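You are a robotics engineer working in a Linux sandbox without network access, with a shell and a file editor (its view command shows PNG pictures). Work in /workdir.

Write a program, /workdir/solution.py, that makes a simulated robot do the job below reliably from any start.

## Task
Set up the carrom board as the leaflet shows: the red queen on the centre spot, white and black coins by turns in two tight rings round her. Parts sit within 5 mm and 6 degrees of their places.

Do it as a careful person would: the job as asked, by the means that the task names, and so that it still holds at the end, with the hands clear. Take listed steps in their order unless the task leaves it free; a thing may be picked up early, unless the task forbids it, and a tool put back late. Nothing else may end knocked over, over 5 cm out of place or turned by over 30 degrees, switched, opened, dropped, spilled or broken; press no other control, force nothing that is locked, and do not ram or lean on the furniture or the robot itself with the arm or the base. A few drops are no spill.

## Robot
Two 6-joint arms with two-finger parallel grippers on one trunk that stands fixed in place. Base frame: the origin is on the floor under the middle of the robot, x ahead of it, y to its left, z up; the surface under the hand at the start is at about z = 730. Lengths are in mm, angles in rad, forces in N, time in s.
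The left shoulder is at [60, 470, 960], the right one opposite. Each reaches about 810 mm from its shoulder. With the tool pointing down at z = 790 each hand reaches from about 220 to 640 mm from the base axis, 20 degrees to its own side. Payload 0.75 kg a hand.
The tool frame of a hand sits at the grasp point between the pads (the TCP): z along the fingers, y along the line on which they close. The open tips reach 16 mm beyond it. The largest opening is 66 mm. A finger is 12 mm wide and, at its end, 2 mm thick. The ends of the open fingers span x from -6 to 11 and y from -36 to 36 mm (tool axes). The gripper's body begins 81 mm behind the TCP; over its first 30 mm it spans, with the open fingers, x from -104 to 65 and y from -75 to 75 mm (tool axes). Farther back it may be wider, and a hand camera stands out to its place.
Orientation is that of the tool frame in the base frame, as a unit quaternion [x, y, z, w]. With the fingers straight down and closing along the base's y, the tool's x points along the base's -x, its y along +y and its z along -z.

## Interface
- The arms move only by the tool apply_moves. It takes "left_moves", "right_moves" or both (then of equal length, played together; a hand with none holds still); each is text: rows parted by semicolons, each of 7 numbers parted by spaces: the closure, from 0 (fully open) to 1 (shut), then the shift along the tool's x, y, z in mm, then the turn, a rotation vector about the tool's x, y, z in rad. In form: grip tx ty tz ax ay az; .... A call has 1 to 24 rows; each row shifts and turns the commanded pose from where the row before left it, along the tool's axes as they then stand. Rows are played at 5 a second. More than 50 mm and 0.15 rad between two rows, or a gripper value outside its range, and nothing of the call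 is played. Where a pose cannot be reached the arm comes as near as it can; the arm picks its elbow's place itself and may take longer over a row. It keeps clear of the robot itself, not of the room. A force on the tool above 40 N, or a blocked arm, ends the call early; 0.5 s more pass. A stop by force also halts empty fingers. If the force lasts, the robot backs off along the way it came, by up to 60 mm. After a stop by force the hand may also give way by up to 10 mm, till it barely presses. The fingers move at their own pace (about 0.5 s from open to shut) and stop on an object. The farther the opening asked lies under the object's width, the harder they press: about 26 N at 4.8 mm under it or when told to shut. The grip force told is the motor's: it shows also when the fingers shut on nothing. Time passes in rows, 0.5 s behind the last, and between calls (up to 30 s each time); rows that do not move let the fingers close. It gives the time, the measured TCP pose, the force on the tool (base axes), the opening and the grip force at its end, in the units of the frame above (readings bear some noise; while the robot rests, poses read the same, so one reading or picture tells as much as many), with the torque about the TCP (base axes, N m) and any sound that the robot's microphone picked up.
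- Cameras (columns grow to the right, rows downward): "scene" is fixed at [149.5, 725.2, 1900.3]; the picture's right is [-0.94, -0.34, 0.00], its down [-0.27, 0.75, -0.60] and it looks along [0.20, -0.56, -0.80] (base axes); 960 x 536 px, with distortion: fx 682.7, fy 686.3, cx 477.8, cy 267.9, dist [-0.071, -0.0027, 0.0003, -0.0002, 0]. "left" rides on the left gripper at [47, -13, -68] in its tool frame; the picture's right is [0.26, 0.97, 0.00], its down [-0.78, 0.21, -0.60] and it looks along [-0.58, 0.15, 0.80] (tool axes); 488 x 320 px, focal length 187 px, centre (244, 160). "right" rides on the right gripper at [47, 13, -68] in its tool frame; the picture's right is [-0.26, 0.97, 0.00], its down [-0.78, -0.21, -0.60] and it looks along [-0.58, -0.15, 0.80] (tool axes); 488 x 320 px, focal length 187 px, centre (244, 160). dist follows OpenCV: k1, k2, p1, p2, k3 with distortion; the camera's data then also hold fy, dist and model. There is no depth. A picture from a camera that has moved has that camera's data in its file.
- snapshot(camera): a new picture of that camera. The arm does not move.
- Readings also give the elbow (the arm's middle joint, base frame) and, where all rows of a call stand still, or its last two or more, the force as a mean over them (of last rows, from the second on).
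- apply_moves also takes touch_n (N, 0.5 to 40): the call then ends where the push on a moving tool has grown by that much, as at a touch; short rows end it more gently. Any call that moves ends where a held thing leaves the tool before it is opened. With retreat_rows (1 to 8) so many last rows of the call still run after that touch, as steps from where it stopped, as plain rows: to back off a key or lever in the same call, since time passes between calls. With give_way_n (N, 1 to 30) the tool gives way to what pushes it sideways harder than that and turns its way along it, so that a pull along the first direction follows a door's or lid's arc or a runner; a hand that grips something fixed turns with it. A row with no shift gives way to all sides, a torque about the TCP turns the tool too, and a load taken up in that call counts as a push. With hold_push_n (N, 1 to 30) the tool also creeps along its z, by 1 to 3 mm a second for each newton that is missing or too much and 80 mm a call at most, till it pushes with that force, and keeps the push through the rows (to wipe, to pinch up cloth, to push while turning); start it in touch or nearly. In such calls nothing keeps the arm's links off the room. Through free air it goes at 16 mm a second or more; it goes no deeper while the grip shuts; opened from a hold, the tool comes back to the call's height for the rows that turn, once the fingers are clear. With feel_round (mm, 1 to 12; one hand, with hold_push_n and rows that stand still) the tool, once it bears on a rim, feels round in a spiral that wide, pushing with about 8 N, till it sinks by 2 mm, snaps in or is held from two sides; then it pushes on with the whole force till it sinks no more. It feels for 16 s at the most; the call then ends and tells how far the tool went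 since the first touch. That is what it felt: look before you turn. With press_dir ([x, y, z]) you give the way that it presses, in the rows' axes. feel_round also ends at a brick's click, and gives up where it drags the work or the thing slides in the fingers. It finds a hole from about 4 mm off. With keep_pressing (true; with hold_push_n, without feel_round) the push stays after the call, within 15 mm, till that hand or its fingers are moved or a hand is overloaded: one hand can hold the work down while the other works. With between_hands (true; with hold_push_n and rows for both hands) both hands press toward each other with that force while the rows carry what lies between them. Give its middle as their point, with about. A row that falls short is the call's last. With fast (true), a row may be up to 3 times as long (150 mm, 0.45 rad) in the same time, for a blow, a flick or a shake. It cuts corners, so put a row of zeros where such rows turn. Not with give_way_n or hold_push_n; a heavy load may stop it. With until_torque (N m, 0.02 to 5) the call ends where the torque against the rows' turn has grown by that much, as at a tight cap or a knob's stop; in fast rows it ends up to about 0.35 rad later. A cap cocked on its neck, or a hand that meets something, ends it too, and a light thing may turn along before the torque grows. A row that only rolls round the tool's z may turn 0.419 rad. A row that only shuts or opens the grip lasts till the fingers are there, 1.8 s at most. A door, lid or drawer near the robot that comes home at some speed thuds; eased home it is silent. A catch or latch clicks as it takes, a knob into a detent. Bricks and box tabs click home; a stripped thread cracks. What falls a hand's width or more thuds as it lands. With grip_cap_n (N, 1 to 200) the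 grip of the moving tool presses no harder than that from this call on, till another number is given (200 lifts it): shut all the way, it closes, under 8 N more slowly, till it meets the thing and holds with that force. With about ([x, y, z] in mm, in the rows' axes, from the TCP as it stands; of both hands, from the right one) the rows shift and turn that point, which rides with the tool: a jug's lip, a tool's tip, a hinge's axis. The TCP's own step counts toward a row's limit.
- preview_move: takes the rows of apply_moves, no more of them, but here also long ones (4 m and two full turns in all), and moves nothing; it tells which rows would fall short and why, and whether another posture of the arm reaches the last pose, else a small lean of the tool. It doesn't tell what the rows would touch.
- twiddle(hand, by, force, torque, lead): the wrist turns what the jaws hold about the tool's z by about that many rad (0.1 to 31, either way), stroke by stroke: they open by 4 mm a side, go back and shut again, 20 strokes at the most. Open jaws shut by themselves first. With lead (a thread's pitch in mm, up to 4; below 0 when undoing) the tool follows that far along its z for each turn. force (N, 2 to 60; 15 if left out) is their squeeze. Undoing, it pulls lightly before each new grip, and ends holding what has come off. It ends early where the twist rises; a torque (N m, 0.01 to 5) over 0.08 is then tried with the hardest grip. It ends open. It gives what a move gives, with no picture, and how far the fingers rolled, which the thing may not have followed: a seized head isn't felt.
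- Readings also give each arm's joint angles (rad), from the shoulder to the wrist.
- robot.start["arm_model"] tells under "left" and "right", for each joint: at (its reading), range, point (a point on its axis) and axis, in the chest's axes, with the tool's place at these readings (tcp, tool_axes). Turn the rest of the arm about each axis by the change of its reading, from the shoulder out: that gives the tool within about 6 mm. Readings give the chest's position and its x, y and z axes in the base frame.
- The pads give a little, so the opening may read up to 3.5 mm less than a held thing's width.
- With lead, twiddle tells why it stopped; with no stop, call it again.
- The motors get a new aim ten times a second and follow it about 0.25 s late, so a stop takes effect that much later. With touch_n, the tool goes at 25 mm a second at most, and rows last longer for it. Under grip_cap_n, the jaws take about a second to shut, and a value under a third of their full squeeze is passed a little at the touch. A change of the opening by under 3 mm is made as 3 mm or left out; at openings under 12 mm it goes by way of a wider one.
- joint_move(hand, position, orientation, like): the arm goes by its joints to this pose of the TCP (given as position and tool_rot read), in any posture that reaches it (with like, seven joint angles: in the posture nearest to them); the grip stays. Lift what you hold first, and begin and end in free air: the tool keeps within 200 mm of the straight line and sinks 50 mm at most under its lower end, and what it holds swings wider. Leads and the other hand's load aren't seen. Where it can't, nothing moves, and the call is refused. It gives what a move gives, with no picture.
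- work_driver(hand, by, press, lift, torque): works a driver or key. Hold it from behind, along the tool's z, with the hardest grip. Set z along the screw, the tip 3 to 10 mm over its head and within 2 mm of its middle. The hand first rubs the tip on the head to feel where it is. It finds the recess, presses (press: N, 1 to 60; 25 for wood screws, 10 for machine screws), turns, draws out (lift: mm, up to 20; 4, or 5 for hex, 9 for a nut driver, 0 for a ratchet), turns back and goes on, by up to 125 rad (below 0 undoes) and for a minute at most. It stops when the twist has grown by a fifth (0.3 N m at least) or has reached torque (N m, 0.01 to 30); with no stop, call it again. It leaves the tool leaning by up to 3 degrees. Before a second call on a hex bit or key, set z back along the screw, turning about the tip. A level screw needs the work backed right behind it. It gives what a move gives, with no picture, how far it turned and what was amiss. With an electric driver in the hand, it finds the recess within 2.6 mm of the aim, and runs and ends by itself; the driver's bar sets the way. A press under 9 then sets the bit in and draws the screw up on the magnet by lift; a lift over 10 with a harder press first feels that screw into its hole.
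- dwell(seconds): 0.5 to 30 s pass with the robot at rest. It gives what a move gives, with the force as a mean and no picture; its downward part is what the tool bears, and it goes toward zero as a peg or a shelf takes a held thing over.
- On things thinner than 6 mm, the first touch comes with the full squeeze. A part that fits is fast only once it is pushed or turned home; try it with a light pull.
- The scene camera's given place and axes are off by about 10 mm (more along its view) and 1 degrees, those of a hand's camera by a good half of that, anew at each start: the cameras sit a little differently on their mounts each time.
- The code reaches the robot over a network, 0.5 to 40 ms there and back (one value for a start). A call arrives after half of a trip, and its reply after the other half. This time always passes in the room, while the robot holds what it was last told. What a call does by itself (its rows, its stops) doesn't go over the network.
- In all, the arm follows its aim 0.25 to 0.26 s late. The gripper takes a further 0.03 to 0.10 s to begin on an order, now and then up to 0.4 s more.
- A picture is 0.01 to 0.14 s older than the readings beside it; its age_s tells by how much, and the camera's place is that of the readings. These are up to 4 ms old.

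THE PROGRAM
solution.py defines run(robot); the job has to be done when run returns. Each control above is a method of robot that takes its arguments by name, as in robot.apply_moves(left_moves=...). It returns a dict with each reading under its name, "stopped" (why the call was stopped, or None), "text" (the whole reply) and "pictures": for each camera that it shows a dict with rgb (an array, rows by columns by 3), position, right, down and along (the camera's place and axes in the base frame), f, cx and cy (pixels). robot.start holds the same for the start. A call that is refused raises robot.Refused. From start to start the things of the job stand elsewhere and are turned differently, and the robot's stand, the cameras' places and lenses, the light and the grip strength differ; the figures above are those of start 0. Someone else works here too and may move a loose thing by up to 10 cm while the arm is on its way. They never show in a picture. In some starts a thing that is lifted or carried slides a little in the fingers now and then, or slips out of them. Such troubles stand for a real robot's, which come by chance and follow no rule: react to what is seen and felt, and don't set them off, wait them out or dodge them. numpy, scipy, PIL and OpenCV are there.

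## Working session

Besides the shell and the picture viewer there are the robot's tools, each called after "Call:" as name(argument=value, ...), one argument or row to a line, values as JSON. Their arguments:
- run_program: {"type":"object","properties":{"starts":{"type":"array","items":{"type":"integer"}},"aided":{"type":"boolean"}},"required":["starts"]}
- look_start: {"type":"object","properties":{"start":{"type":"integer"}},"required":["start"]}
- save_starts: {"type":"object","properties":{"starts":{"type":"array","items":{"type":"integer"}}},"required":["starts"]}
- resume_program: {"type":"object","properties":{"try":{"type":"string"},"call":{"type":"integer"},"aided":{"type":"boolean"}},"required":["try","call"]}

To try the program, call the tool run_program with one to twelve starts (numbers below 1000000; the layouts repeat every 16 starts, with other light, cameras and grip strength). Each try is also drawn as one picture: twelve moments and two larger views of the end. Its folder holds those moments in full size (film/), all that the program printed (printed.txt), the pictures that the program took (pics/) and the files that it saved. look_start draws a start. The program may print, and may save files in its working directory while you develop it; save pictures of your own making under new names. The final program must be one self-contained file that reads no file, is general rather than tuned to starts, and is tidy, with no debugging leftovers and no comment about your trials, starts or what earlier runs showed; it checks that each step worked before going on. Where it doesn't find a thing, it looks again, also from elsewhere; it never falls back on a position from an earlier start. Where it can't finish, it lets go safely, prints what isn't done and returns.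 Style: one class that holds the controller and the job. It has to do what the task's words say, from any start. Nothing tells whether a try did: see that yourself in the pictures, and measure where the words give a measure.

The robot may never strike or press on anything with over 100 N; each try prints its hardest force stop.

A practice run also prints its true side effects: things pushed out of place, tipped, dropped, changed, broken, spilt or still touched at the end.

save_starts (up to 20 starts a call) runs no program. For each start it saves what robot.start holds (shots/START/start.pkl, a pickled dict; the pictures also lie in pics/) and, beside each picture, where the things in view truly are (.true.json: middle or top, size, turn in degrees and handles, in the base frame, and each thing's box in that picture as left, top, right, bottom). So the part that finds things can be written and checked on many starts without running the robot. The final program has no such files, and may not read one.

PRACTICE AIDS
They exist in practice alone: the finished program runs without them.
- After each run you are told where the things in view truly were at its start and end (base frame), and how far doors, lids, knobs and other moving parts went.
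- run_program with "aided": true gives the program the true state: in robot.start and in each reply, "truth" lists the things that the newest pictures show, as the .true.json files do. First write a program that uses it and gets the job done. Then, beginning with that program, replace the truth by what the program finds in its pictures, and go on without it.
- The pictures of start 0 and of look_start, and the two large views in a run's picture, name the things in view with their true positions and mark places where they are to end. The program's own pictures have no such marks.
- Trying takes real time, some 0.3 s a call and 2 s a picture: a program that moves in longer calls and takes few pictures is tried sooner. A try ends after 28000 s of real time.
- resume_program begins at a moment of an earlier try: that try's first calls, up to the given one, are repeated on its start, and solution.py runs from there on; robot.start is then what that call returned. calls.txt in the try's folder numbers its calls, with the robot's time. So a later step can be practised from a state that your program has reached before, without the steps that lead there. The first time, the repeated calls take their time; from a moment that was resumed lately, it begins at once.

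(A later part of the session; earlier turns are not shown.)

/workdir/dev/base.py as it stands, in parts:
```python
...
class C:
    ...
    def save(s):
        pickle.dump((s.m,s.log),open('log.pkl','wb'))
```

View /workdir/runs/054_start339/film.png

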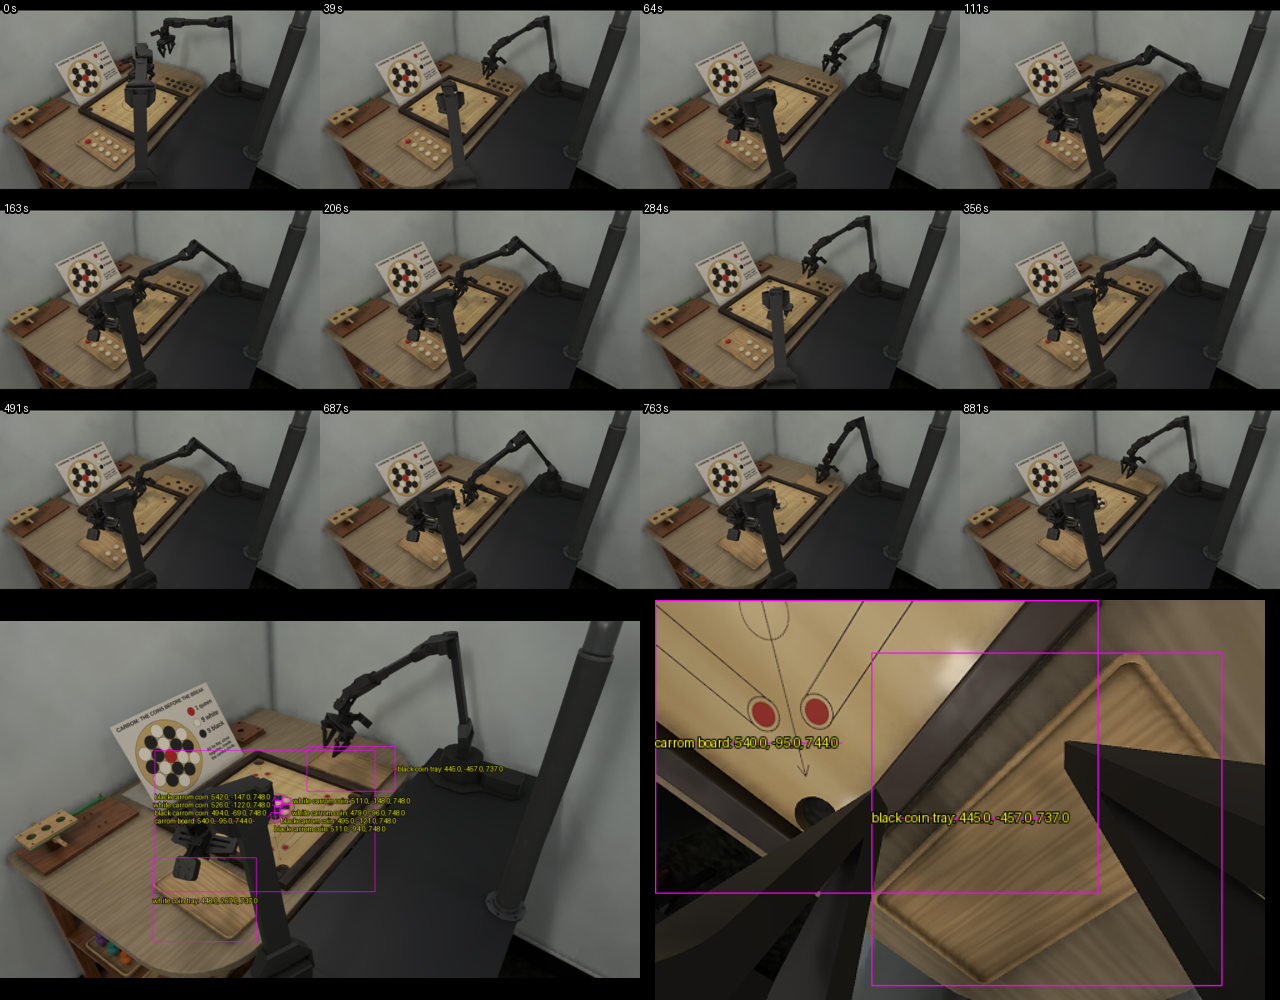

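```bash
cd /workdir && ls runs/054_start339/film; ls runs/054_start339/pics | tail -5; tail -12 runs/054_start339/calls.txt | cut -c1-200; sed -n 1180,1557p solution.py
```

```text
00_0s.png
01_39s.png
02_64s.png
03_111s.png
04_163s.png
05_206s.png
06_284s.png
07_356s.png
08_491s.png
09_687s.png
10_763s.png
11_881s.png
729_right.png
731_right.json
731_right.png
734_right.json
734_right.png
674 865.9 s apply_moves
675 865.9 s snapshot
676 867.3 s apply_moves
677 867.3 s snapshot
678 868.5 s apply_moves
679 868.5 s snapshot
680 870.9 s apply_moves
681 872.9 s apply_moves
682 872.9 s snapshot
683 875.5 s apply_moves
684 878.3 s apply_moves
685 880.6 s apply_moves
        return max(below + [0.0]) + 12

    def carry(self, hand, stance):
        """Take the held coin to just above a stance, past the pockets and round the pattern."""
        here, forward, hang = self.stance(hand), heading(stance[3]), self.held[hand].hang
        lane = 14.0
        if distance(stance, (0, 0)) < RING_ROAD:
            lane = max(lane, stance[:3] @ forward + np.sqrt(RING_ROAD ** 2 - np.cross(stance[:3], forward)[2] ** 2))
        entry = stance[:3] - lane * forward
        angles = [(np.arctan2(y, x) - LAY_BEARING) % (2 * np.pi) + LAY_BEARING for x, y in (here[:2], entry[:2])]
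        radii = np.clip([distance(here, (0, 0)), distance(entry, (0, 0))], RING_ROAD, 175)
        if distance(here, (0, 0)) > 190:
            off_diagonal = angles[0] % (np.pi / 2) - np.pi / 4
            angles[0] += np.copysign(max(0.0, 0.38 - abs(off_diagonal)), off_diagonal)
        count = int(abs(angles[1] - angles[0]) / 0.19) + 2
        arc = np.linspace(*radii, count)[:, None] * heading(np.linspace(*angles, count))
        corners = [at_height(here, 0), *arc, stance[:3] - 14 * forward]
        points = [point for start, end in zip(corners, corners[1:]) if distance(start, end) > 3
                  for point in self.divided(start, end, 27)]
        turning = np.minimum(1, np.arange(1, len(points) + 1) / max(1, len(points) - lane / 27))
        way = [np.r_[at_height(point, self.carry_height(point) + hang), here[3:] + share * (stance[3:] - here[3:])]
               for point, share in zip(points, turning)]
        self.arrive(hand, way, stance, 7, 10 + hang)

    def set_down(self, hand, spot, bearing):
        """Carry the held coin to a spot on the board and let go; the fingers stay round it."""
        held = self.held[hand]
        tilt = max(held.tilt, self.least_tilt(hand, spot, bearing) or MOST_TILT)
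        stance = np.r_[spot - GRIP_OFFSET * heading(bearing), bearing, tilt]
        self.carry(hand, stance)
        self.check_calibration(self.look(hand))
        for _ in range(3):
            if self.heel(hand)[2] > 1.5 and not held.tilted:
                self.nudge(hand, stance[:3], learn=False)
        if not self.holding(hand):
            raise Interrupted(f"a {held.kind} coin slipped from the fingers")
        if held.tilted:
            self.tip_out(hand)
        else:
            self.set_opening(hand, PICK_OPENING)
        self.held[hand] = None
        self.coins.append(new_coin(held.kind, at_height(self.heel(hand) + GRIP_OFFSET * heading(bearing), 0), 1.0))
        return self.coins[-1]

    def tip_out(self, hand):
        """Let go of a coin that was gripped on edge with the hand leaning, so that it falls flat."""
        level = self.command[hand]
        bearing = self.stance(hand)[3]
        lean = 0.55 * SIDE[hand] * heading(bearing) - 0.28 * heading(bearing + np.pi / 2)
        self.play(hand, self.rows_to(hand, shifted(level, np.r_[lean, 0, 0, 3])))
        self.set_opening(hand, PICK_OPENING)
        self.play(hand, self.rows_to(hand, shifted(self.command[hand], np.array([0, 0, 0, 0, 0, 30.0])))
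                  + self.rows_to(hand, shifted(level, np.array([0, 0, 0, 0, 0, 30.0]))))
        self.relax(hand)

    def put_aside(self, hand):
        """Set the held coin down on a free spot, if possible on one that both hands reach."""
        def merit(spot):
            in_reach = self.least_tilt(hand, spot, self.easy_bearing(hand, spot)) is not None
            return in_reach, min(self.room_along(spot, spot), 54)

        spot = max(SIDING * heading(SIDING_ANGLES), key=merit)
        self.use(hand)
        coin = self.set_down(hand, spot, self.easy_bearing(hand, spot))
        self.withdraw(hand, 10, 36)
        self.refit(self.look(hand), coin)

    def get_behind(self, coin, forward):
        """Bring the fingers down to the board behind a coin and narrow them."""
        for _ in range(3):
            self.nudge("right", coin.at - (PUSH_OFFSET + 5) * forward + (0, 0, 1.5), 0.05)
            self.refit(self.look("right"), coin)
            if (coin.at - self.heel("right")) @ forward > PUSH_OFFSET + 0.5:
                break
        self.opening["right"] = NARROW_OPENING
        for _ in range(3):
            self.nudge("right", at_height(self.heel("right"), min(self.heel("right")[2], self.push_height())),
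                       learn=False)
            if self.heel("right")[2] < 1:
                break

    def push_height(self):
        """Fingers that lean far are kept on the board, as they ride up on a coin more easily."""
        return np.interp(self.stance("right")[4], (LEAST_TILT, 0.45), (0.0, -2.0))

    def push(self, coin, target, forward):
        """Push a coin home ahead of the narrowed fingers; False if they ride up on it."""
        ahead = PUSH_OFFSET * forward
        for _ in range(12):
            left = (target - coin.at) @ forward
            if left < 0.9:
                break
            if ahead @ forward < 18.5 and self.heel("right")[2] > 1.5:
                return False
            goal = target - max(0.0, 0.3 * left - 0.6, left - 24) * forward
            self.nudge("right", at_height(goal - ahead, self.push_height()), np.clip(left / 900, 0.005, 0.025),
                       learn=False)
            coin.at = at_height(self.heel("right") + ahead, 0)
            self.refit(self.look("right"), coin)
            ahead = at_height(coin.at - self.heel("right"), 0)
        return True

    def lay(self, place):
        """Set the held coin down short of its place and push it home."""
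        bearing = np.interp(distance(place.at, self.shoulder("right")), (690, 735),
                            (LAY_BEARING, self.straight_bearing("right", place.at)))
        forward, short = heading(bearing), 22.0
        while (self.least_tilt("right", place.at - short * forward, bearing) or np.pi) > self.held["right"].tilt + 0.05:
            short += 2
        coin = self.set_down("right", place.at - short * forward, bearing)
        for _ in range(5):
            self.get_behind(coin, forward)
            if self.push(coin, place.at, forward):
                break
            self.relax("right")
            self.withdraw("right", 0, 10)
        self.withdraw("right", 25, 30)
        self.inspect()

    def can_drag(self, point):
        return self.least_tilt("right", point, self.straight_bearing("right", point)) is not None

    def drag(self, hand, coin, target):
        """Draw a coin along with the fingertips resting on its top, where they hide it."""
        far = distance(coin.at, self.shoulder(hand)) > 640
        bearing = (self.straight_bearing if far else self.easy_bearing)(hand, coin.at)
        forward = heading(bearing)
        seat = (0, 0, THICKNESS) - GRIP_OFFSET * forward
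        stance = np.r_[coin.at + seat, bearing, self.least_tilt(hand, coin.at, bearing) or MOST_TILT]
        self.use(hand)
        self.opening[hand] = DRAG_OPENING
        self.approach(hand, stance, 14, 22)
        self.refit(self.look(hand), coin)
        if distance(coin.at, target) < GOOD_ENOUGH:
            return
        for short, height in ((3, 8), (0.5, 4), (0, -3)):
            self.nudge(hand, coin.at + seat - short * forward + (0, 0, height), 0.02, learn=False)
            self.look(hand)
        seat = self.heel(hand) - coin.at
        for _ in range(14):
            left = distance(coin.at, target)
            if left < 0.8:
                break
            step = (target - coin.at) * min(0.9, 25 / left)
            height = min(seat[2], THICKNESS - 1) - min(0.3 + 0.15 * left, 4.0)
            self.nudge(hand, at_height(self.heel(hand) + step, coin.at[2] + height),
                       np.clip(left / 600, 0.005, 0.03), learn=False)
            self.look(hand)
            coin.at = at_height(self.heel(hand) - seat, coin.at[2])
        self.relax(hand)
        self.withdraw(hand, 0, 30)
        if distance(coin.at, (0, 0)) > 90:
            self.look_over(coin.at, MIDDLE_LOOK)
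        self.inspect()

    # ---- The job

    def from_base(self, point):
        return transform(self.base(), point)

    def search_board(self):
        """Look for the board from several places within the right hand's reach."""
        for dots, point in product((3, 2), BOARD_LOOKOUTS):
            self.travel("right", self.easy_stance("right", self.from_base(point), 0.56))
            if self.find_board(self.picture("right"), dots):
                return
        raise Interrupted("the board was not found")

    def learn_mount(self, hand):
        """Learn how the camera sits on the hand from the fingertips, seen against the board."""
        if hand in self.fingertips and self.fit_mount(*self.fingertips[hand]):
            return
        edges = []
        for count, point in enumerate(CALIBRATION[hand]):
            self.travel(hand, self.easy_stance(hand, np.array(point)))
            for opening in (FULL_OPEN, 46, 28):
                self.set_opening(hand, opening)
                view = self.picture(hand)
                edges += self.fingertip_edges(view, -1) + self.fingertip_edges(view, 1)
            if count and self.fit_mount(view, edges):
                self.fingertips[hand] = view, edges
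                return
        raise Interrupted(f"the {hand} fingertips were not made out")

    def learn_offsets(self, hand):
        """Learn the joints' offsets from looks at the board in different postures."""
        found = False
        if not self.held[hand]:
            self.opening[hand] = PICK_OPENING
        for count, point in enumerate(CALIBRATION[hand][2:] + CALIBRATION[hand]):
            self.travel(hand, self.easy_stance(hand, np.array(point), 0.45))
            found = (found and self.look(hand).on_board) or self.find_board(self.picture(hand), 2)
            if found and count >= 3:
                return
        raise Interrupted(f"the {hand} hand's camera did not find the board")

    def prepare(self):
        """Find the board and calibrate the hands, taking nothing for known."""
        if not self.calibrations_left:
            self.state, self.covariance = self.last_trusted    # good enough to set a held coin down
            raise Unfinished("the hands could not be calibrated")
        self.calibrations_left -= 1
        for hand in HANDS:
            self.active = hand
            move = self.jump if self.command[hand] is None else self.travel
            move(hand, self.easy_stance(hand, self.from_base((420, -SIDE[hand] * 400, 930))))
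        self.state, self.covariance = first_estimate()
        self.coins, self.tried, self.vacated, self.calibrated = [], [], [], set()
        for kind in self.stock:
            self.plan_search(kind)
        self.search_board()
        self.covariance = first_estimate()[1]    # that first sight of the board is only a guide
        for hand in reversed(HANDS):
            self.use(hand)
            self.learn_mount(hand)
            self.learn_offsets(hand)
            self.calibrated.add(hand)
        self.inspect()

    def fetch(self, coins):
        """Pick up the handiest of these coins; if all are hemmed in, draw one into the open."""
        options = []
        for coin in coins:
            for rank, hand in enumerate(("right", "left") if coin.at[1] < 170 else ("left",)):
                plan = self.failures(coin) < 9 and self.plan_grip(hand, coin)
                if plan:
                    options.append(((self.failures(coin), -min(plan[1], 1.0), off_centre(coin.at) > FRAME_INNER,
                                     rank, coin.support < 0.6, -coin.at[0]), hand, coin, *plan))
        if not options:
            raise Unfinished(f"a {coins[0].kind} coin cannot be picked up")
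        _, hand, coin, stance, room = min(options, key=lambda option: option[0])
        self.tried.append(coin.at)
        level = None if coin.tilted else self.floor_level(coin.at)
        if level == 0 and room < 0.5 and self.can_drag(coin.at) and self.failures(coin) % 3:
            self.clear_away(coin)
        elif level == TRAY_FLOOR and self.failures(coin) % 3 == 0:
            self.draw_from_rim(hand, coin)
        else:
            self.pick(hand, coin, stance)

    def clear_away(self, coin):
        """Draw a coin to a free spot outside the ring road."""
        spots = [radius * heading(angle) for radius in (150, 180) for angle in np.arange(2.0, 6.0, 0.1)]

        def cost(spot):
            start = coin.at + 6 * (spot - coin.at) / (distance(spot, coin.at) + 1e-9)
            return (distance(spot, coin.at) - 20 * min(self.room_along(start, spot, coin), 33)
                    - 10 * min(self.room_along(spot, spot, coin), 55) + 300 * (distance(spot, coin.at) < 20))

        self.drag("right", coin, min(filter(self.can_drag, spots), key=cost))

    def draw_from_rim(self, hand, coin):
        """Draw a coin towards the middle of its tray, which is known from where coins lie or lay."""
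        spots = [at for at in self.vacated + [other.at for other in self.coins]
                 if self.floor_level(at) == TRAY_FLOOR and at[1] * coin.at[1] >= 0]
        x, y, _ = np.mean(spots, 0) - coin.at
        self.drag(hand, coin, coin.at + 30 * heading(np.arctan2(y, x)))

    def obstacles(self, place):
        """The coins in the way of filling a place: loose ones near the pattern and laid ones behind it."""
        forward = heading(LAY_BEARING)
        empty = [other.at for other in self.places if not self.laid(other)]
        loose = [coin for coin in self.loose_coins() if distance(coin.at, empty).min() < 33
                 or (distance(coin.at, (0, 0)) < RING_ROAD + 20 and coin.at @ forward < 40)]
        behind = [self.laid(other) for other in self.places
                  if self.laid(other) and (place.at - other.at) @ forward > 0.45 * distance(place.at, other.at)]
        return loose + behind

    def error(self, place):
        return distance(self.laid(place).at, place.at) if self.laid(place) else np.inf

    def fill(self, place):
        """Take the next step towards filling a place."""
        spares = [coin for coin in self.loose_coins() if coin.kind == place.kind]
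        obstacles = self.obstacles(place)
        strays = [coin for coin in spares if distance(coin.at, place.at) < 110 and not coin.tilted
                  and self.can_drag(coin.at) and self.room_along(coin.at, place.at, coin) > 26]
        if len(obstacles) > 1 and strays and place.repairs < 3 and self.can_drag(place.at):
            self.repair(place, strays[0])
        elif obstacles or spares:
            self.fetch(obstacles or spares)
        else:
            self.stock[place.kind] = self.count(place.kind) + 1
            self.plan_search(place.kind)
            self.search(place.kind)
            if not any(coin.kind == place.kind for coin in self.loose_coins()):
                raise Unfinished(f"a {place.kind} coin was not found")

    def repair(self, place, coin):
        place.repairs += 1
        self.drag("right", coin, place.at)

    def advance(self):
        """Do what is needed next; False once nothing is."""
        empty = next((place for place in self.places if not self.laid(place)), None)
        off = [place for place in self.places if self.laid(place) and place.repairs < 6
               and self.error(place) > GOOD_ENOUGH + 0.25 * place.repairs and self.can_drag(self.laid(place).at)]
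        missing = [kind for kind in ("black", "white", "red") if self.lacks(kind)]
        held = self.held["right"]
        if len(self.calibrated) < len(HANDS):
            self.prepare()
        elif held and empty and held.kind == empty.kind and not held.tilted and not self.obstacles(empty):
            self.lay(empty)
        elif held or self.held["left"]:
            self.put_aside("right" if held else "left")
        elif missing:
            self.search(missing[0])
        elif off:
            worst = max(off, key=self.error)
            self.repair(worst, self.laid(worst))
        elif empty:
            self.fill(empty)
        else:
            return False
        return True

    def get_clear(self, hand):
        """Rise from where a step broke off, and note whether the held coin is lost."""
        if self.held[hand] and not self.holding(hand):
            self.plan_search(self.held[hand].kind, at_height(self.heel(hand), 0))
            self.held[hand] = None
        if not self.held[hand] and self.opening[hand] == 0:
            self.opening[hand] = PICK_OPENING
        self.rise(hand)

    def recover(self):
        """After a step broke off: get clear, and see what became of the coins."""
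        spot = at_height(self.heel(self.active), 0)
        self.get_clear(self.active)
        if len(self.calibrated) == len(HANDS):
            self.look_over(spot, FAR_LOOK)
            self.inspect()

    def work(self):
        shaken = False
        for _ in range(MOST_STEPS):
            if self.knocks > MOST_KNOCKS:
                raise Unfinished("the arms keep running into something")
            try:
                if shaken:
                    self.recover()
                shaken = False
                if not self.advance():
                    return
            except Interrupted as reason:
                print(f"Beginning anew: {reason}.")
                shaken = True
        raise Unfinished("too many steps went wrong")

    def leave(self, hand):
        """Set down what the hand still holds and take it off the board."""
        for _ in range(3):
            try:
                self.get_clear(hand)
                if self.held[hand]:
                    self.put_aside(hand)
                self.park(hand)
                return
            except Interrupted as reason:
                print(f"While leaving: {reason}.")

    def set_up(self):
        try:
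            self.work()
        except Unfinished as reason:
            print(f"Giving up: {reason}.")
        self.calibrations_left = 0
        for hand in sorted(HANDS, key=lambda hand: hand != self.active):
            self.leave(hand)
        wrong = [place for place in self.places if self.error(place) > TOLERANCE]
        for place in wrong:
            print(f"Not done: the {place.kind} coin at {place.at[:2].round()} mm from the centre spot.")
        if not wrong:
            print(f"The board is set up; no coin is more than {max(map(self.error, self.places)):.1f} mm off.")


def run(robot):
    Carrom(robot).set_up()
```

```bash
cd /workdir && python3 -c "
from PIL import Image
import glob
ims=[]
for r in ['053_start304','053_start306','053_start312','053_start313','054_start321','054_start339','054_start356','054_start373']:
    fs=sorted(glob.glob(f'runs/{r}/pics/*_right.png'))
    print(r,len(fs),fs[-1])
    ims.append(Image.open(fs[-1]).convert('RGB'))
W,H=ims[0].size
s=Image.new('RGB',(W*3,H*3))
for k,i in enumerate(ims): s.paste(i,((k%3)*W,(k//3)*H))
s.save('tmp/a.png')
"
```

```text
053_start304 189 runs/053_start304/pics/775_right.png
053_start306 173 runs/053_start306/pics/730_right.png
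053_start312 174 runs/053_start312/pics/744_right.png
053_start313 204 runs/053_start313/pics/824_right.png
054_start321 179 runs/054_start321/pics/738_right.png
054_start339 179 runs/054_start339/pics/734_right.png
054_start356 180 runs/054_start356/pics/745_right.png
054_start373 179 runs/054_start373/pics/740_right.png
```

View /workdir/tmp/a.png

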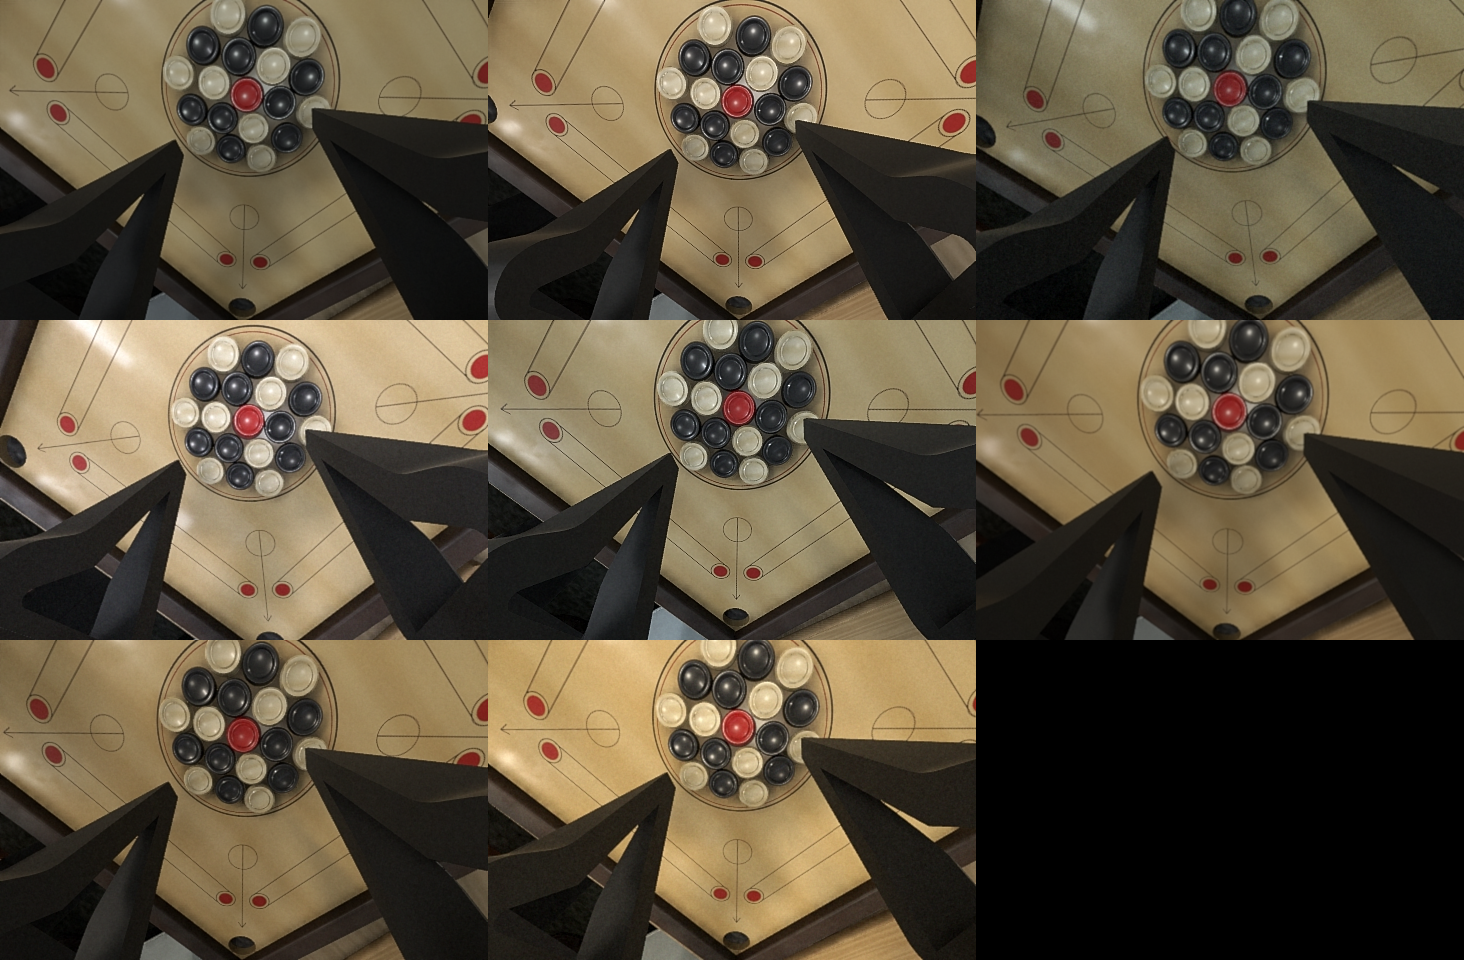

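View /workdir/start0/pics/000_scene.png

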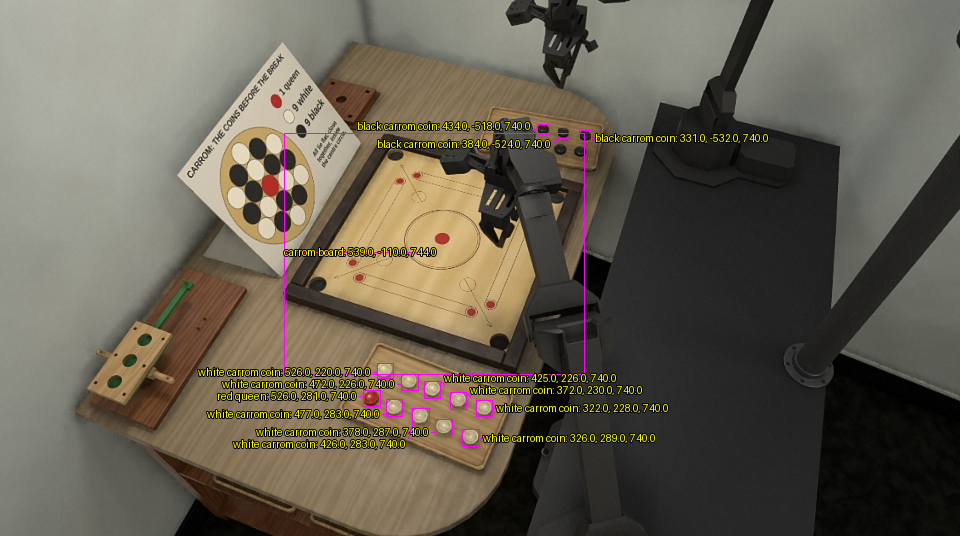

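Call:
run_program(
  starts=[390,407,426,443],
)

```text
start 390: the program ran to its end; ended at 904 s after 701 calls; force stops 0; side effects: none; picture: runs/055_start390/film.png
truly, at the start (base frame, mm): carrom board middle [590.0, -82.0, 744.0], turned -90.0 degrees; red queen middle [609.0, 306.0, 740.0], turned 0.0 degrees; white carrom coin middle [408.0, 244.0, 740.0], turned 0.0 degrees; white carrom coin middle [458.0, 248.0, 740.0], turned 0.0 degrees; white carrom coin middle [511.0, 246.0, 740.0], turned 0.0 degrees; white carrom coin middle [558.0, 249.0, 740.0], turned 0.0 degrees; white carrom coin middle [612.0, 246.0, 740.0], turned 0.0 degrees; white carrom coin middle [409.0, 305.0, 740.0], turned 0.0 degrees; white carrom coin middle [461.0, 305.0, 740.0], turned 0.0 degrees; white carrom coin middle [509.0, 304.0, 740.0], turned 0.0 degrees; white carrom coin middle [561.0, 307.0, 740.0], turned 0.0 degrees; black carrom coin middle [399.0, -514.0, 740.0], turned 8.0 degrees; black carrom coin middle [453.0, -504.0, 740.0], turned 8.0 degrees; black carrom coin middle [502.0, -496.0, 740.0], turned 8.0 degrees; black carrom coin middle [549.0, -487.0, 740.0], turned 8.0 degrees; black carrom coin middle [598.0, -482.0, 740.0], turned 8.0 degrees
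truly, at the end (base frame, mm): carrom board middle [591.0, -81.0, 744.0], turned -90.0 degrees; red queen middle [591.0, -82.0, 748.0], turned -44.0 degrees; white carrom coin middle [576.0, -109.0, 748.0], turned -4.0 degrees; white carrom coin middle [621.0, -82.0, 748.0], turned -21.0 degrees; white carrom coin middle [560.0, -29.0, 748.0], turned -21.0 degrees; white carrom coin middle [530.0, -81.0, 748.0], turned -26.0 degrees; white carrom coin middle [622.0, -28.0, 748.0], turned -46.0 degrees; white carrom coin middle [577.0, -55.0, 748.0], turned -8.0 degrees; white carrom coin middle [560.0, -135.0, 748.0], turned -10.0 degrees; white carrom coin middle [623.0, -136.0, 748.0], turned -29.0 degrees; white carrom coin middle [654.0, -82.0, 748.0], turned -46.0 degrees; black carrom coin middle [545.0, -107.0, 748.0], turned 22.0 degrees; black carrom coin middle [560.0, -81.0, 748.0], turned 25.0 degrees; black carrom coin middle [636.0, -107.0, 748.0], turned 33.0 degrees; black carrom coin middle [592.0, -29.0, 748.0], turned 36.0 degrees; black carrom coin middle [637.0, -55.0, 748.0], turned 32.0 degrees
The board is set up; no coin is more than 2.2 mm off.

start 407: the program ran to its end; ended at 879 s after 699 calls; force stops 0; side effects: none; picture: runs/055_start407/film.png
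truly, at the start (base frame, mm): carrom board middle [538.0, -97.0, 744.0], turned -90.0 degrees; red queen middle [544.0, 307.0, 740.0], turned 2.0 degrees; white carrom coin middle [346.0, 236.0, 740.0], turned 2.0 degrees; white carrom coin middle [396.0, 242.0, 740.0], turned 2.0 degrees; white carrom coin middle [449.0, 243.0, 740.0], turned 2.0 degrees; white carrom coin middle [496.0, 247.0, 740.0], turned 2.0 degrees; white carrom coin middle [550.0, 246.0, 740.0], turned 2.0 degrees; white carrom coin middle [344.0, 297.0, 740.0], turned 2.0 degrees; white carrom coin middle [396.0, 299.0, 740.0], turned 2.0 degrees; white carrom coin middle [444.0, 300.0, 740.0], turned 2.0 degrees; white carrom coin middle [496.0, 305.0, 740.0], turned 2.0 degrees; black carrom coin middle [351.0, -490.0, 740.0], turned -1.0 degrees; black carrom coin middle [405.0, -488.0, 740.0], turned -1.0 degrees; black carrom coin middle [455.0, -489.0, 740.0], turned -1.0 degrees; black carrom coin middle [504.0, -487.0, 740.0], turned -1.0 degrees; black carrom coin middle [553.0, -490.0, 740.0], turned -1.0 degrees
truly, at the end (base frame, mm): carrom board middle [539.0, -96.0, 744.0], turned -90.0 degrees; red queen middle [539.0, -96.0, 748.0], turned -42.0 degrees; white carrom coin middle [477.0, -97.0, 748.0], turned 1.0 degrees; white carrom coin middle [524.0, -70.0, 748.0], turned -10.0 degrees; white carrom coin middle [510.0, -42.0, 748.0], turned -23.0 degrees; white carrom coin middle [600.0, -96.0, 748.0], turned -44.0 degrees; white carrom coin middle [569.0, -42.0, 748.0], turned -38.0 degrees; white carrom coin middle [571.0, -150.0, 748.0], turned -7.0 degrees; white carrom coin middle [523.0, -124.0, 748.0], turned -20.0 degrees; white carrom coin middle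 [569.0, -97.0, 748.0], turned -22.0 degrees; white carrom coin middle [508.0, -151.0, 748.0], turned -37.0 degrees; black carrom coin middle [539.0, -149.0, 748.0], turned 4.0 degrees; black carrom coin middle [508.0, -96.0, 748.0], turned 5.0 degrees; black carrom coin middle [585.0, -124.0, 748.0], turned 12.0 degrees; black carrom coin middle [555.0, -70.0, 748.0], turned 22.0 degrees; black carrom coin middle [585.0, -69.0, 748.0], turned 25.0 degrees
Beginning anew: a white coin is no longer where it was seen.
The board is set up; no coin is more than 2.4 mm off.

start 426: the program ran to its end; ended at 888 s after 690 calls; force stops 0; side effects: none; picture: runs/055_start426/film.png
truly, at the start (base frame, mm): carrom board middle [538.0, -97.0, 744.0], turned -90.0 degrees; red queen middle [545.0, 291.0, 740.0], turned 1.0 degrees; white carrom coin middle [344.0, 225.0, 740.0], turned 1.0 degrees; white carrom coin middle [395.0, 230.0, 740.0], turned 1.0 degrees; white carrom coin middle [447.0, 230.0, 740.0], turned 1.0 degrees; white carrom coin middle [495.0, 232.0, 740.0], turned 1.0 degrees; white carrom coin middle [548.0, 230.0, 740.0], turned 1.0 degrees; white carrom coin middle [345.0, 287.0, 740.0], turned 1.0 degrees; white carrom coin middle [396.0, 287.0, 740.0], turned 1.0 degrees; white carrom coin middle [445.0, 287.0, 740.0], turned 1.0 degrees; white carrom coin middle [496.0, 290.0, 740.0], turned 1.0 degrees; black carrom coin middle [329.0, -533.0, 740.0], turned 7.0 degrees; black carrom coin middle [383.0, -524.0, 740.0], turned 7.0 degrees; black carrom coin middle [433.0, -518.0, 740.0], turned 7.0 degrees; black carrom coin middle [480.0, -510.0, 740.0], turned 7.0 degrees; black carrom coin middle [530.0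, -506.0, 740.0], turned 7.0 degrees
truly, at the end (base frame, mm): carrom board middle [538.0, -97.0, 744.0], turned -90.0 degrees; red queen middle [538.0, -97.0, 748.0], turned -41.0 degrees; white carrom coin middle [508.0, -150.0, 748.0], turned -1.0 degrees; white carrom coin middle [569.0, -151.0, 748.0], turned -13.0 degrees; white carrom coin middle [569.0, -98.0, 748.0], turned -25.0 degrees; white carrom coin middle [476.0, -97.0, 748.0], turned -7.0 degrees; white carrom coin middle [523.0, -123.0, 748.0], turned -21.0 degrees; white carrom coin middle [600.0, -98.0, 748.0], turned -38.0 degrees; black carrom coin middle [538.0, -151.0, 748.0], turned 23.0 degrees; black carrom coin middle [492.0, -70.0, 748.0], turned 21.0 degrees; black carrom coin middle [492.0, -124.0, 748.0], turned 28.0 degrees; black carrom coin middle [553.0, -124.0, 748.0], turned 5.0 degrees; black carrom coin middle [508.0, -96.0, 748.0], turned 5.0 degrees; black carrom coin middle [585.0, -124.0, 748.0], turned 11.0 degrees; white coin tray middle [446.0, 258.0, 737.0], turned 1.0 degrees; black coin tray middle [438.0, -493.0, 737.0], turned 8.0 degrees
Beginning anew: a black coin is no longer where it was seen.
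The board is set up; no coin is more than 1.8 mm off.

start 443: the program ran to its end; ended at 901 s after 701 calls; force stops 0; side effects: none; picture: runs/055_start443/film.png
truly, at the start (base frame, mm): carrom board middle [538.0, -147.0, 744.0], turned -90.0 degrees; red queen middle [532.0, 255.0, 740.0], turned -8.0 degrees; white carrom coin middle [324.0, 219.0, 740.0], turned -8.0 degrees; white carrom coin middle [374.0, 217.0, 740.0], turned -8.0 degrees; white carrom coin middle [427.0, 208.0, 740.0], turned -8.0 degrees; white carrom coin middle [474.0, 204.0, 740.0], turned -8.0 degrees; white carrom coin middle [527.0, 194.0, 740.0], turned -8.0 degrees; white carrom coin middle [333.0, 280.0, 740.0], turned -8.0 degrees; white carrom coin middle [385.0, 273.0, 740.0], turned -8.0 degrees; white carrom coin middle [432.0, 266.0, 740.0], turned -8.0 degrees; white carrom coin middle [484.0, 262.0, 740.0], turned -8.0 degrees; black carrom coin middle [339.0, -553.0, 740.0], turned 1.0 degrees; black carrom coin middle [394.0, -550.0, 740.0], turned 1.0 degrees; black carrom coin middle [444.0, -549.0, 740.0], turned 1.0 degrees; black carrom coin middle [492.0, -546.0, 740.0], turned 1.0 degrees; black carrom coin middle [541.0, -547.0, 740.0], turned 1.0 degrees
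truly, at the end (base frame, mm): carrom board middle [539.0, -146.0, 744.0], turned -90.0 degrees; red queen middle [539.0, -146.0, 748.0], turned -44.0 degrees; white carrom coin middle [510.0, -200.0, 748.0], turned -7.0 degrees; white carrom coin middle [478.0, -147.0, 748.0], turned -24.0 degrees; white carrom coin middle [524.0, -120.0, 748.0], turned -35.0 degrees; white carrom coin middle [508.0, -93.0, 748.0], turned -43.0 degrees; white carrom coin middle [571.0, -92.0, 748.0], turned -44.0 degrees; white carrom coin middle [570.0, -200.0, 748.0], turned -15.0 degrees; white carrom coin middle [524.0, -172.0, 748.0], turned -29.0 degrees; white carrom coin middle [570.0, -146.0, 748.0], turned -45.0 degrees; white carrom coin middle [602.0, -146.0, 748.0], turned -41.0 degrees; black carrom coin middle [540.0, -198.0, 748.0], turned 23.0 degrees; black carrom coin middle [508.0, -146.0, 748.0], turned 24.0 degrees; black carrom coin middle [586.0, -172.0, 748.0], turned 30.0 degrees; black carrom coin middle [538.0, -93.0, 748.0], turned 30.0 degrees; black carrom coin middle [585.0, -120.0, 748.0], turned 38.0 degrees
Beginning anew: the left hand is not where it was told to go.
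The board is set up; no coin is more than 1.7 mm off.
```

```bash
cd /workdir && cat > tmp/score.py <<'E'
import numpy as np, sys
def places(p):
    out=[('r',0j)]
    for k in range(6):
        a=np.exp(1j*k*np.pi/3)
        out+=[('b' if k%2 else 'w',p*a),('w',2*p*a),('b',3**.5*p*a*np.exp(1j*np.pi/6))]
    return out
for line in sys.stdin:
    if not line.strip(): continue
    name,board,*coins=line.split('|')
    bx,by,t=map(float,board.split())
    res=[]
    for p in (30.0,30.8,31.5):
        e=[]
        for grp in coins:
            kind,*v=grp.split()
            for x,y in np.array(v,float).reshape(-1,2):
                z=(complex(x-bx,y-by))*np.exp(-1j*np.radians(t+90))
                e.append(min(abs(z-q) for k,q in places(p) if k==kind))
        res.append(f"pitch {p}: max {max(e):.1f}")
    print(name,len(e),'coins',' '.join(res))
E
python3 tmp/score.py <<'E'
304|540 -110 -90|r 539 -110|w 510 -162 478 -110 526 -83 509 -55 571 -56 573 -162 524 -136 572 -109 602 -110|b 540 -164 493 -84 556 -83 493 -136 586 -83
306|539 -146 -90|r 539 -146|w 570 -199 523 -172 509 -91 601 -145 569 -90 478 -147 524 -120 571 -145 510 -199|b 540 -201 508 -146 586 -172 539 -93 586 -119
312|589 -145 -90|r 588 -146|w 559 -199 528 -146 573 -118 558 -92 620 -91 621 -198 574 -172 621 -146 651 -146|b 543 -172 558 -144 637 -173 589 -92 635 -118
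313|640 -96 -90|r 642 -96|w 608 -150 579 -96 624 -70 609 -43 671 -43 672 -150 624 -123 672 -97 702 -95|b 609 -97 687 -124 640 -149 686 -69 594 -123
321|539 -95 -90|r 540 -95|w 570 -149 525 -122 571 -95 601 -95 570 -42 476 -96 525 -69 509 -42 509 -148|b 555 -121 508 -96 586 -121 492 -122 585 -69
339|540 -95 -90|w 511 -148 479 -96 526 -122|b 542 -147 495 -121 511 -94 494 -69
356|539 -96 -90|r 538 -97|w 508 -150 478 -96 524 -69 507 -43 570 -42 570 -149 523 -123 570 -96 600 -96|b 538 -150 585 -123 508 -96 493 -69 585 -68
373|541 -89 -89|r 542 -87|w 511 -142 480 -89 525 -62 509 -36 572 -34 573 -141 527 -116 573 -89 603 -88|b 495 -115 511 -90 494 -63 557 -61 587 -61
390|591 -81 -90|r 591 -82|w 576 -109 621 -82 560 -29 530 -81 622 -28 577 -55 560 -135 623 -136 654 -82|b 545 -107 560 -81 636 -107 592 -29 637 -55
407|539 -96 -90|r 539 -96|w 477 -97 524 -70 510 -42 600 -96 569 -42 571 -150 523 -124 569 -97 508 -151|b 539 -149 508 -96 585 -124 555 -70 585 -69
426|538 -97 -90|r 538 -97|w 508 -150 569 -151 569 -98 476 -97 523 -123 600 -98|b 538 -151 492 -70 492 -124 553 -124 508 -96 585 -124
443|539 -146 -90|r 539 -146|w 510 -200 478 -147 524 -120 508 -93 571 -92 570 -200 524 -172 570 -146 602 -146|b 540 -198 508 -146 586 -172 538 -93 585 -120
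E
cat src/dbg.py; cat src/lg.sh; awk '{print $4}' runs/055_start443/calls.txt | sort | uniq -c; grep -n joint_move runs/055_start443/calls.txt
```

```text
304 15 coins pitch 30.0: max 3.2 pitch 30.8: max 2.6 pitch 31.5: max 3.0
306 15 coins pitch 30.0: max 4.0 pitch 30.8: max 2.8 pitch 31.5: max 2.9
312 15 coins pitch 30.0: max 3.6 pitch 30.8: max 2.2 pitch 31.5: max 2.2
313 15 coins pitch 30.0: max 2.9 pitch 30.8: max 2.0 pitch 31.5: max 2.0
321 15 coins pitch 30.0: max 3.2 pitch 30.8: max 1.7 pitch 31.5: max 2.2
339 7 coins pitch 30.0: max 2.0 pitch 30.8: max 2.4 pitch 31.5: max 3.2
356 15 coins pitch 30.0: max 2.3 pitch 30.8: max 1.4 pitch 31.5: max 2.0
373 15 coins pitch 30.0: max 3.2 pitch 30.8: max 2.2 pitch 31.5: max 2.3
390 15 coins pitch 30.0: max 3.6 pitch 30.8: max 2.0 pitch 31.5: max 2.7
407 15 coins pitch 30.0: max 3.2 pitch 30.8: max 1.9 pitch 31.5: max 2.6
426 13 coins pitch 30.0: max 2.3 pitch 30.8: max 1.3 pitch 31.5: max 2.2
443 15 coins pitch 30.0: max 3.0 pitch 30.8: max 1.9 pitch 31.5: max 2.7


import pickle, time, traceback, sys
np.set_printoptions(precision=1,suppress=True,linewidth=220,sign=' ')
class Counted:
    def __init__(s,r): s.r=r;s.n=0;s.start=r.start;s.Refused=r.Refused;s.truth=None
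    def __getattr__(s,k):
        f=getattr(s.r,k)
        def g(**kw):
            s.n+=1;x=f(**kw)
            if k=='snapshot': s.truth=x.get('truth')
            return x
        return g
class Dbg(Carrom):
    def __init__(s,r):
        s.f=open('log.txt','w');s.V=[];s.phase='';s.t0=time.time();s.ev=[];super().__init__(r)
    def L(s,*a):
        print(s.robot.n,*a,file=s.f,flush=True)
    def picture(s,h):
        v=super().picture(h);s.V.append(dict(n=s.robot.n,hand=h,phase=s.phase,f=v.focal,fits=[],width=s.width(h),q=s.joints(h),held=s.held[h] and s.held[h].kind,truth=s.robot.truth,gains=s.gains[h].copy()));s.rec(v);return v
    def rec(s,v):
        s.V[-1].update(camera=v.camera,on=v.on_board,tool=s.tool(v.hand),mount=s.mount(v.hand),state=s.state.copy(),coins=[(c.kind,c.at) for c in s.coins])
    def look(s,h):
        a=s.heel(h);v=super().look(h);s.rec(v);st=s.stance(h)
        s.L('   look',int(v.on_board),'heel',st[:3],np.degrees(st[3:]),'corr',st[:3]-a);return v
    def find_board(s,v,least):
        ok=super().find_board(v,least);s.rec(v);s.L('find_board',ok,s.state[BASE][2:]*[57.3,1,1,1]);return ok
    def fit_mount(s,v,E):
        ok=super().fit_mount(v,E);s.L('mount',ok,s.mount(v.hand)[:3,3],np.array([(project(v,s.mount(v.hand),p)-u)@n for p,u,n in E]));return ok
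    def fit_coin(s,v,guess,*a,**k):
        c=super().fit_coin(v,guess,*a,**k)
        if c: s.V[-1]['fits'].append((c.kind,guess,c.at,c.support))
        return c
    def refit(s,v,coin,*a):
        s.V[-1]['refit']=(coin.kind,coin.at,a);super().refit(v,coin,*a);d=coin.at-s.heel(v.hand);b=s.stance(v.hand)[3];F=s.V[-1]['fits']
        s.L('     coin',coin.at,'rel',np.array([d@heading(b),d@heading(b+np.pi/2),d[2]]),'sup %.2f'%(F and F[0][3] or 0))
    def note_coins(s,v,*a):
        s.V[-1]['note']=a;old=list(s.coins);super().note_coins(v,*a);F=[c for c in s.coins if not any(c is o for o in old)];s.L('     seen',' '.join('%s%.1f,%.1f,%.0f(%.1f)'%(k.kind[0],*k.at,k.support) for k in F))
    def errs(s):
        return ' '.join('%s%.1f'%(p.kind[0],distance(s.laid(p).at,p.at)) if s.laid(p) else '-' for p in s.places)
    def inspect(s):
        s.phase='inspect';super().inspect();s.L('STATE',s.errs(),'| loose',''.join(sorted(c.kind[0] for c in s.loose_coins())))
    def drive(s,h,path,learn=True):
        q0=s.true_joints(h);super().drive(h,path,learn);q=s.true_joints(h)
        s.L('  drive',h[0],len(path),'goal',s.heel(h,path[-1]),'err',s.heel(h)-s.heel(h,path[-1]),'dq',np.round(1e3*(path[-1]-q0)).astype(int),'lag',np.round(1e3*(s.aim[h]-s.joints(h))).astype(int))
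    def set_opening(s,h,w):
        super().set_opening(h,w);s.L('  opening',h[0],w,s.width(h),s.reading[h+'_grip_force'])
    def order(s,h,/,*a,**k):
        try: super().order(h,*a,**k)
        except Interrupted as e:
            s.L('STOP',str(e)[:90],s.heel(h));raise
    def pick(s,h,coin,st):
        s.phase='pick';s.L('PICK',h,coin.kind,coin.at,np.degrees(st[3:]),'up'*coin.tilted,'t',s.reading['clock'],round(time.time()-s.t0));super().pick(h,coin,st)
    def advance(s):
        if s.robot.n>LIMIT: raise SystemExit
        return super().advance()
    def lay(s,p):
        s.phase='lay';s.L('LAY',p.at);super().lay(p)
    def put_aside(s,h):
        s.phase='aside';s.L('ASIDE',h);super().put_aside(h)
    def drag(s,h,c,t):
        s.phase='drag';s.L('DRAG',c.kind,c.at,t);s.ev.append('drag%d'%s.robot.n);super().drag(h,c,t)
    def search(s,k):
        s.phase='search';s.L('SEARCH',k,s.count(k),len(s.tours[k]),s.tours[k][:1]);s.ev.append('search%d'%s.robot.n);super().search(k)
    def recover(s):
        s.phase='recover';s.L('RECOVER');s.ev.append('recover%d'%s.robot.n);super().recover()
def run(robot):
    c=Dbg(Counted(robot))
    try: c.set_up()
    except SystemExit: pass
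    except BaseException: traceback.print_exc(file=sys.stdout)
    pickle.dump(c.V,open('views.pkl','wb'))
    print('calls',c.robot.n,'real',round(time.time()-c.t0),'err',c.errs(),'|',*c.ev[:14],len(c.ev))
#!/bin/bash
# lg.sh run from to
awk -v a=$2 -v b=$3 '$1>=a && $1<=b' /workdir/runs/$1/log.txt | sed -E 's/ +/ /g; s/\[ /[/g; s/ \]/]/g' | cut -c1-${4:-200}
    449 apply_moves
      3 joint_move
    249 snapshot
1:1 2.1 s joint_move
2:2 4.0 s joint_move
47:47 48.4 s joint_move
```

```bash
cd /workdir && sed -n 20,60p runs/055_start443/calls.txt | tr '\n' ';'; echo; ls runs/055_start443/pics | grep png | head -30 | tr '\n' ' '; cp solution.py tmp/final_v1.py; md5sum solution.py; cat src/x_resume.py | head -40
```

```text
20 18.8 s snapshot;21 20.8 s apply_moves;22 20.8 s snapshot;23 23.6 s apply_moves;24 23.6 s snapshot;25 26.8 s apply_moves;26 26.8 s snapshot;27 28.6 s apply_moves;28 33.4 s apply_moves;29 34.3 s apply_moves;30 34.3 s snapshot;31 35.5 s apply_moves;32 35.5 s snapshot;33 36.6 s apply_moves;34 36.7 s snapshot;35 37.8 s apply_moves;36 39.0 s apply_moves;37 39.0 s snapshot;38 40.1 s apply_moves;39 40.1 s snapshot;40 41.1 s apply_moves;41 41.1 s snapshot;42 43.3 s apply_moves;43 43.3 s snapshot;44 45.3 s apply_moves;45 45.3 s snapshot;46 46.7 s apply_moves;47 48.4 s joint_move;48 50.8 s apply_moves;49 52.9 s apply_moves;50 55.3 s apply_moves;51 55.3 s snapshot;52 57.1 s apply_moves;53 57.1 s snapshot;54 59.1 s apply_moves;55 59.1 s snapshot;56 61.9 s apply_moves;57 61.9 s snapshot;58 65.1 s apply_moves;59 65.1 s snapshot;60 66.9 s apply_moves;
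000_left.png 000_right.png 000_scene.png 005_right.png 008_right.png 010_right.png 013_right.png 016_right.png 018_right.png 021_right.png 023_right.png 025_right.png 028_right.png 030_right.png 035_left.png 037_left.png 039_left.png 043_left.png 045_left.png 047_left.png 049_left.png 052_left.png 059_right.png 062_right.png 064_right.png 066_right.png 069_right.png 073_left.png 075_left.png 077_left.png bd04030fcd9ff6a878b4885284ea4914  solution.py

class Exp(Dbg):
    def __init__(s,r):
        real=r.start;r.start=pickle.load(open('/workdir/shots/%d/start.pkl'%START,'rb'))
        super().__init__(r);s.reading=real;s.aim={h:s.joints(h) for h in HANDS}
Dbg=Exp
```

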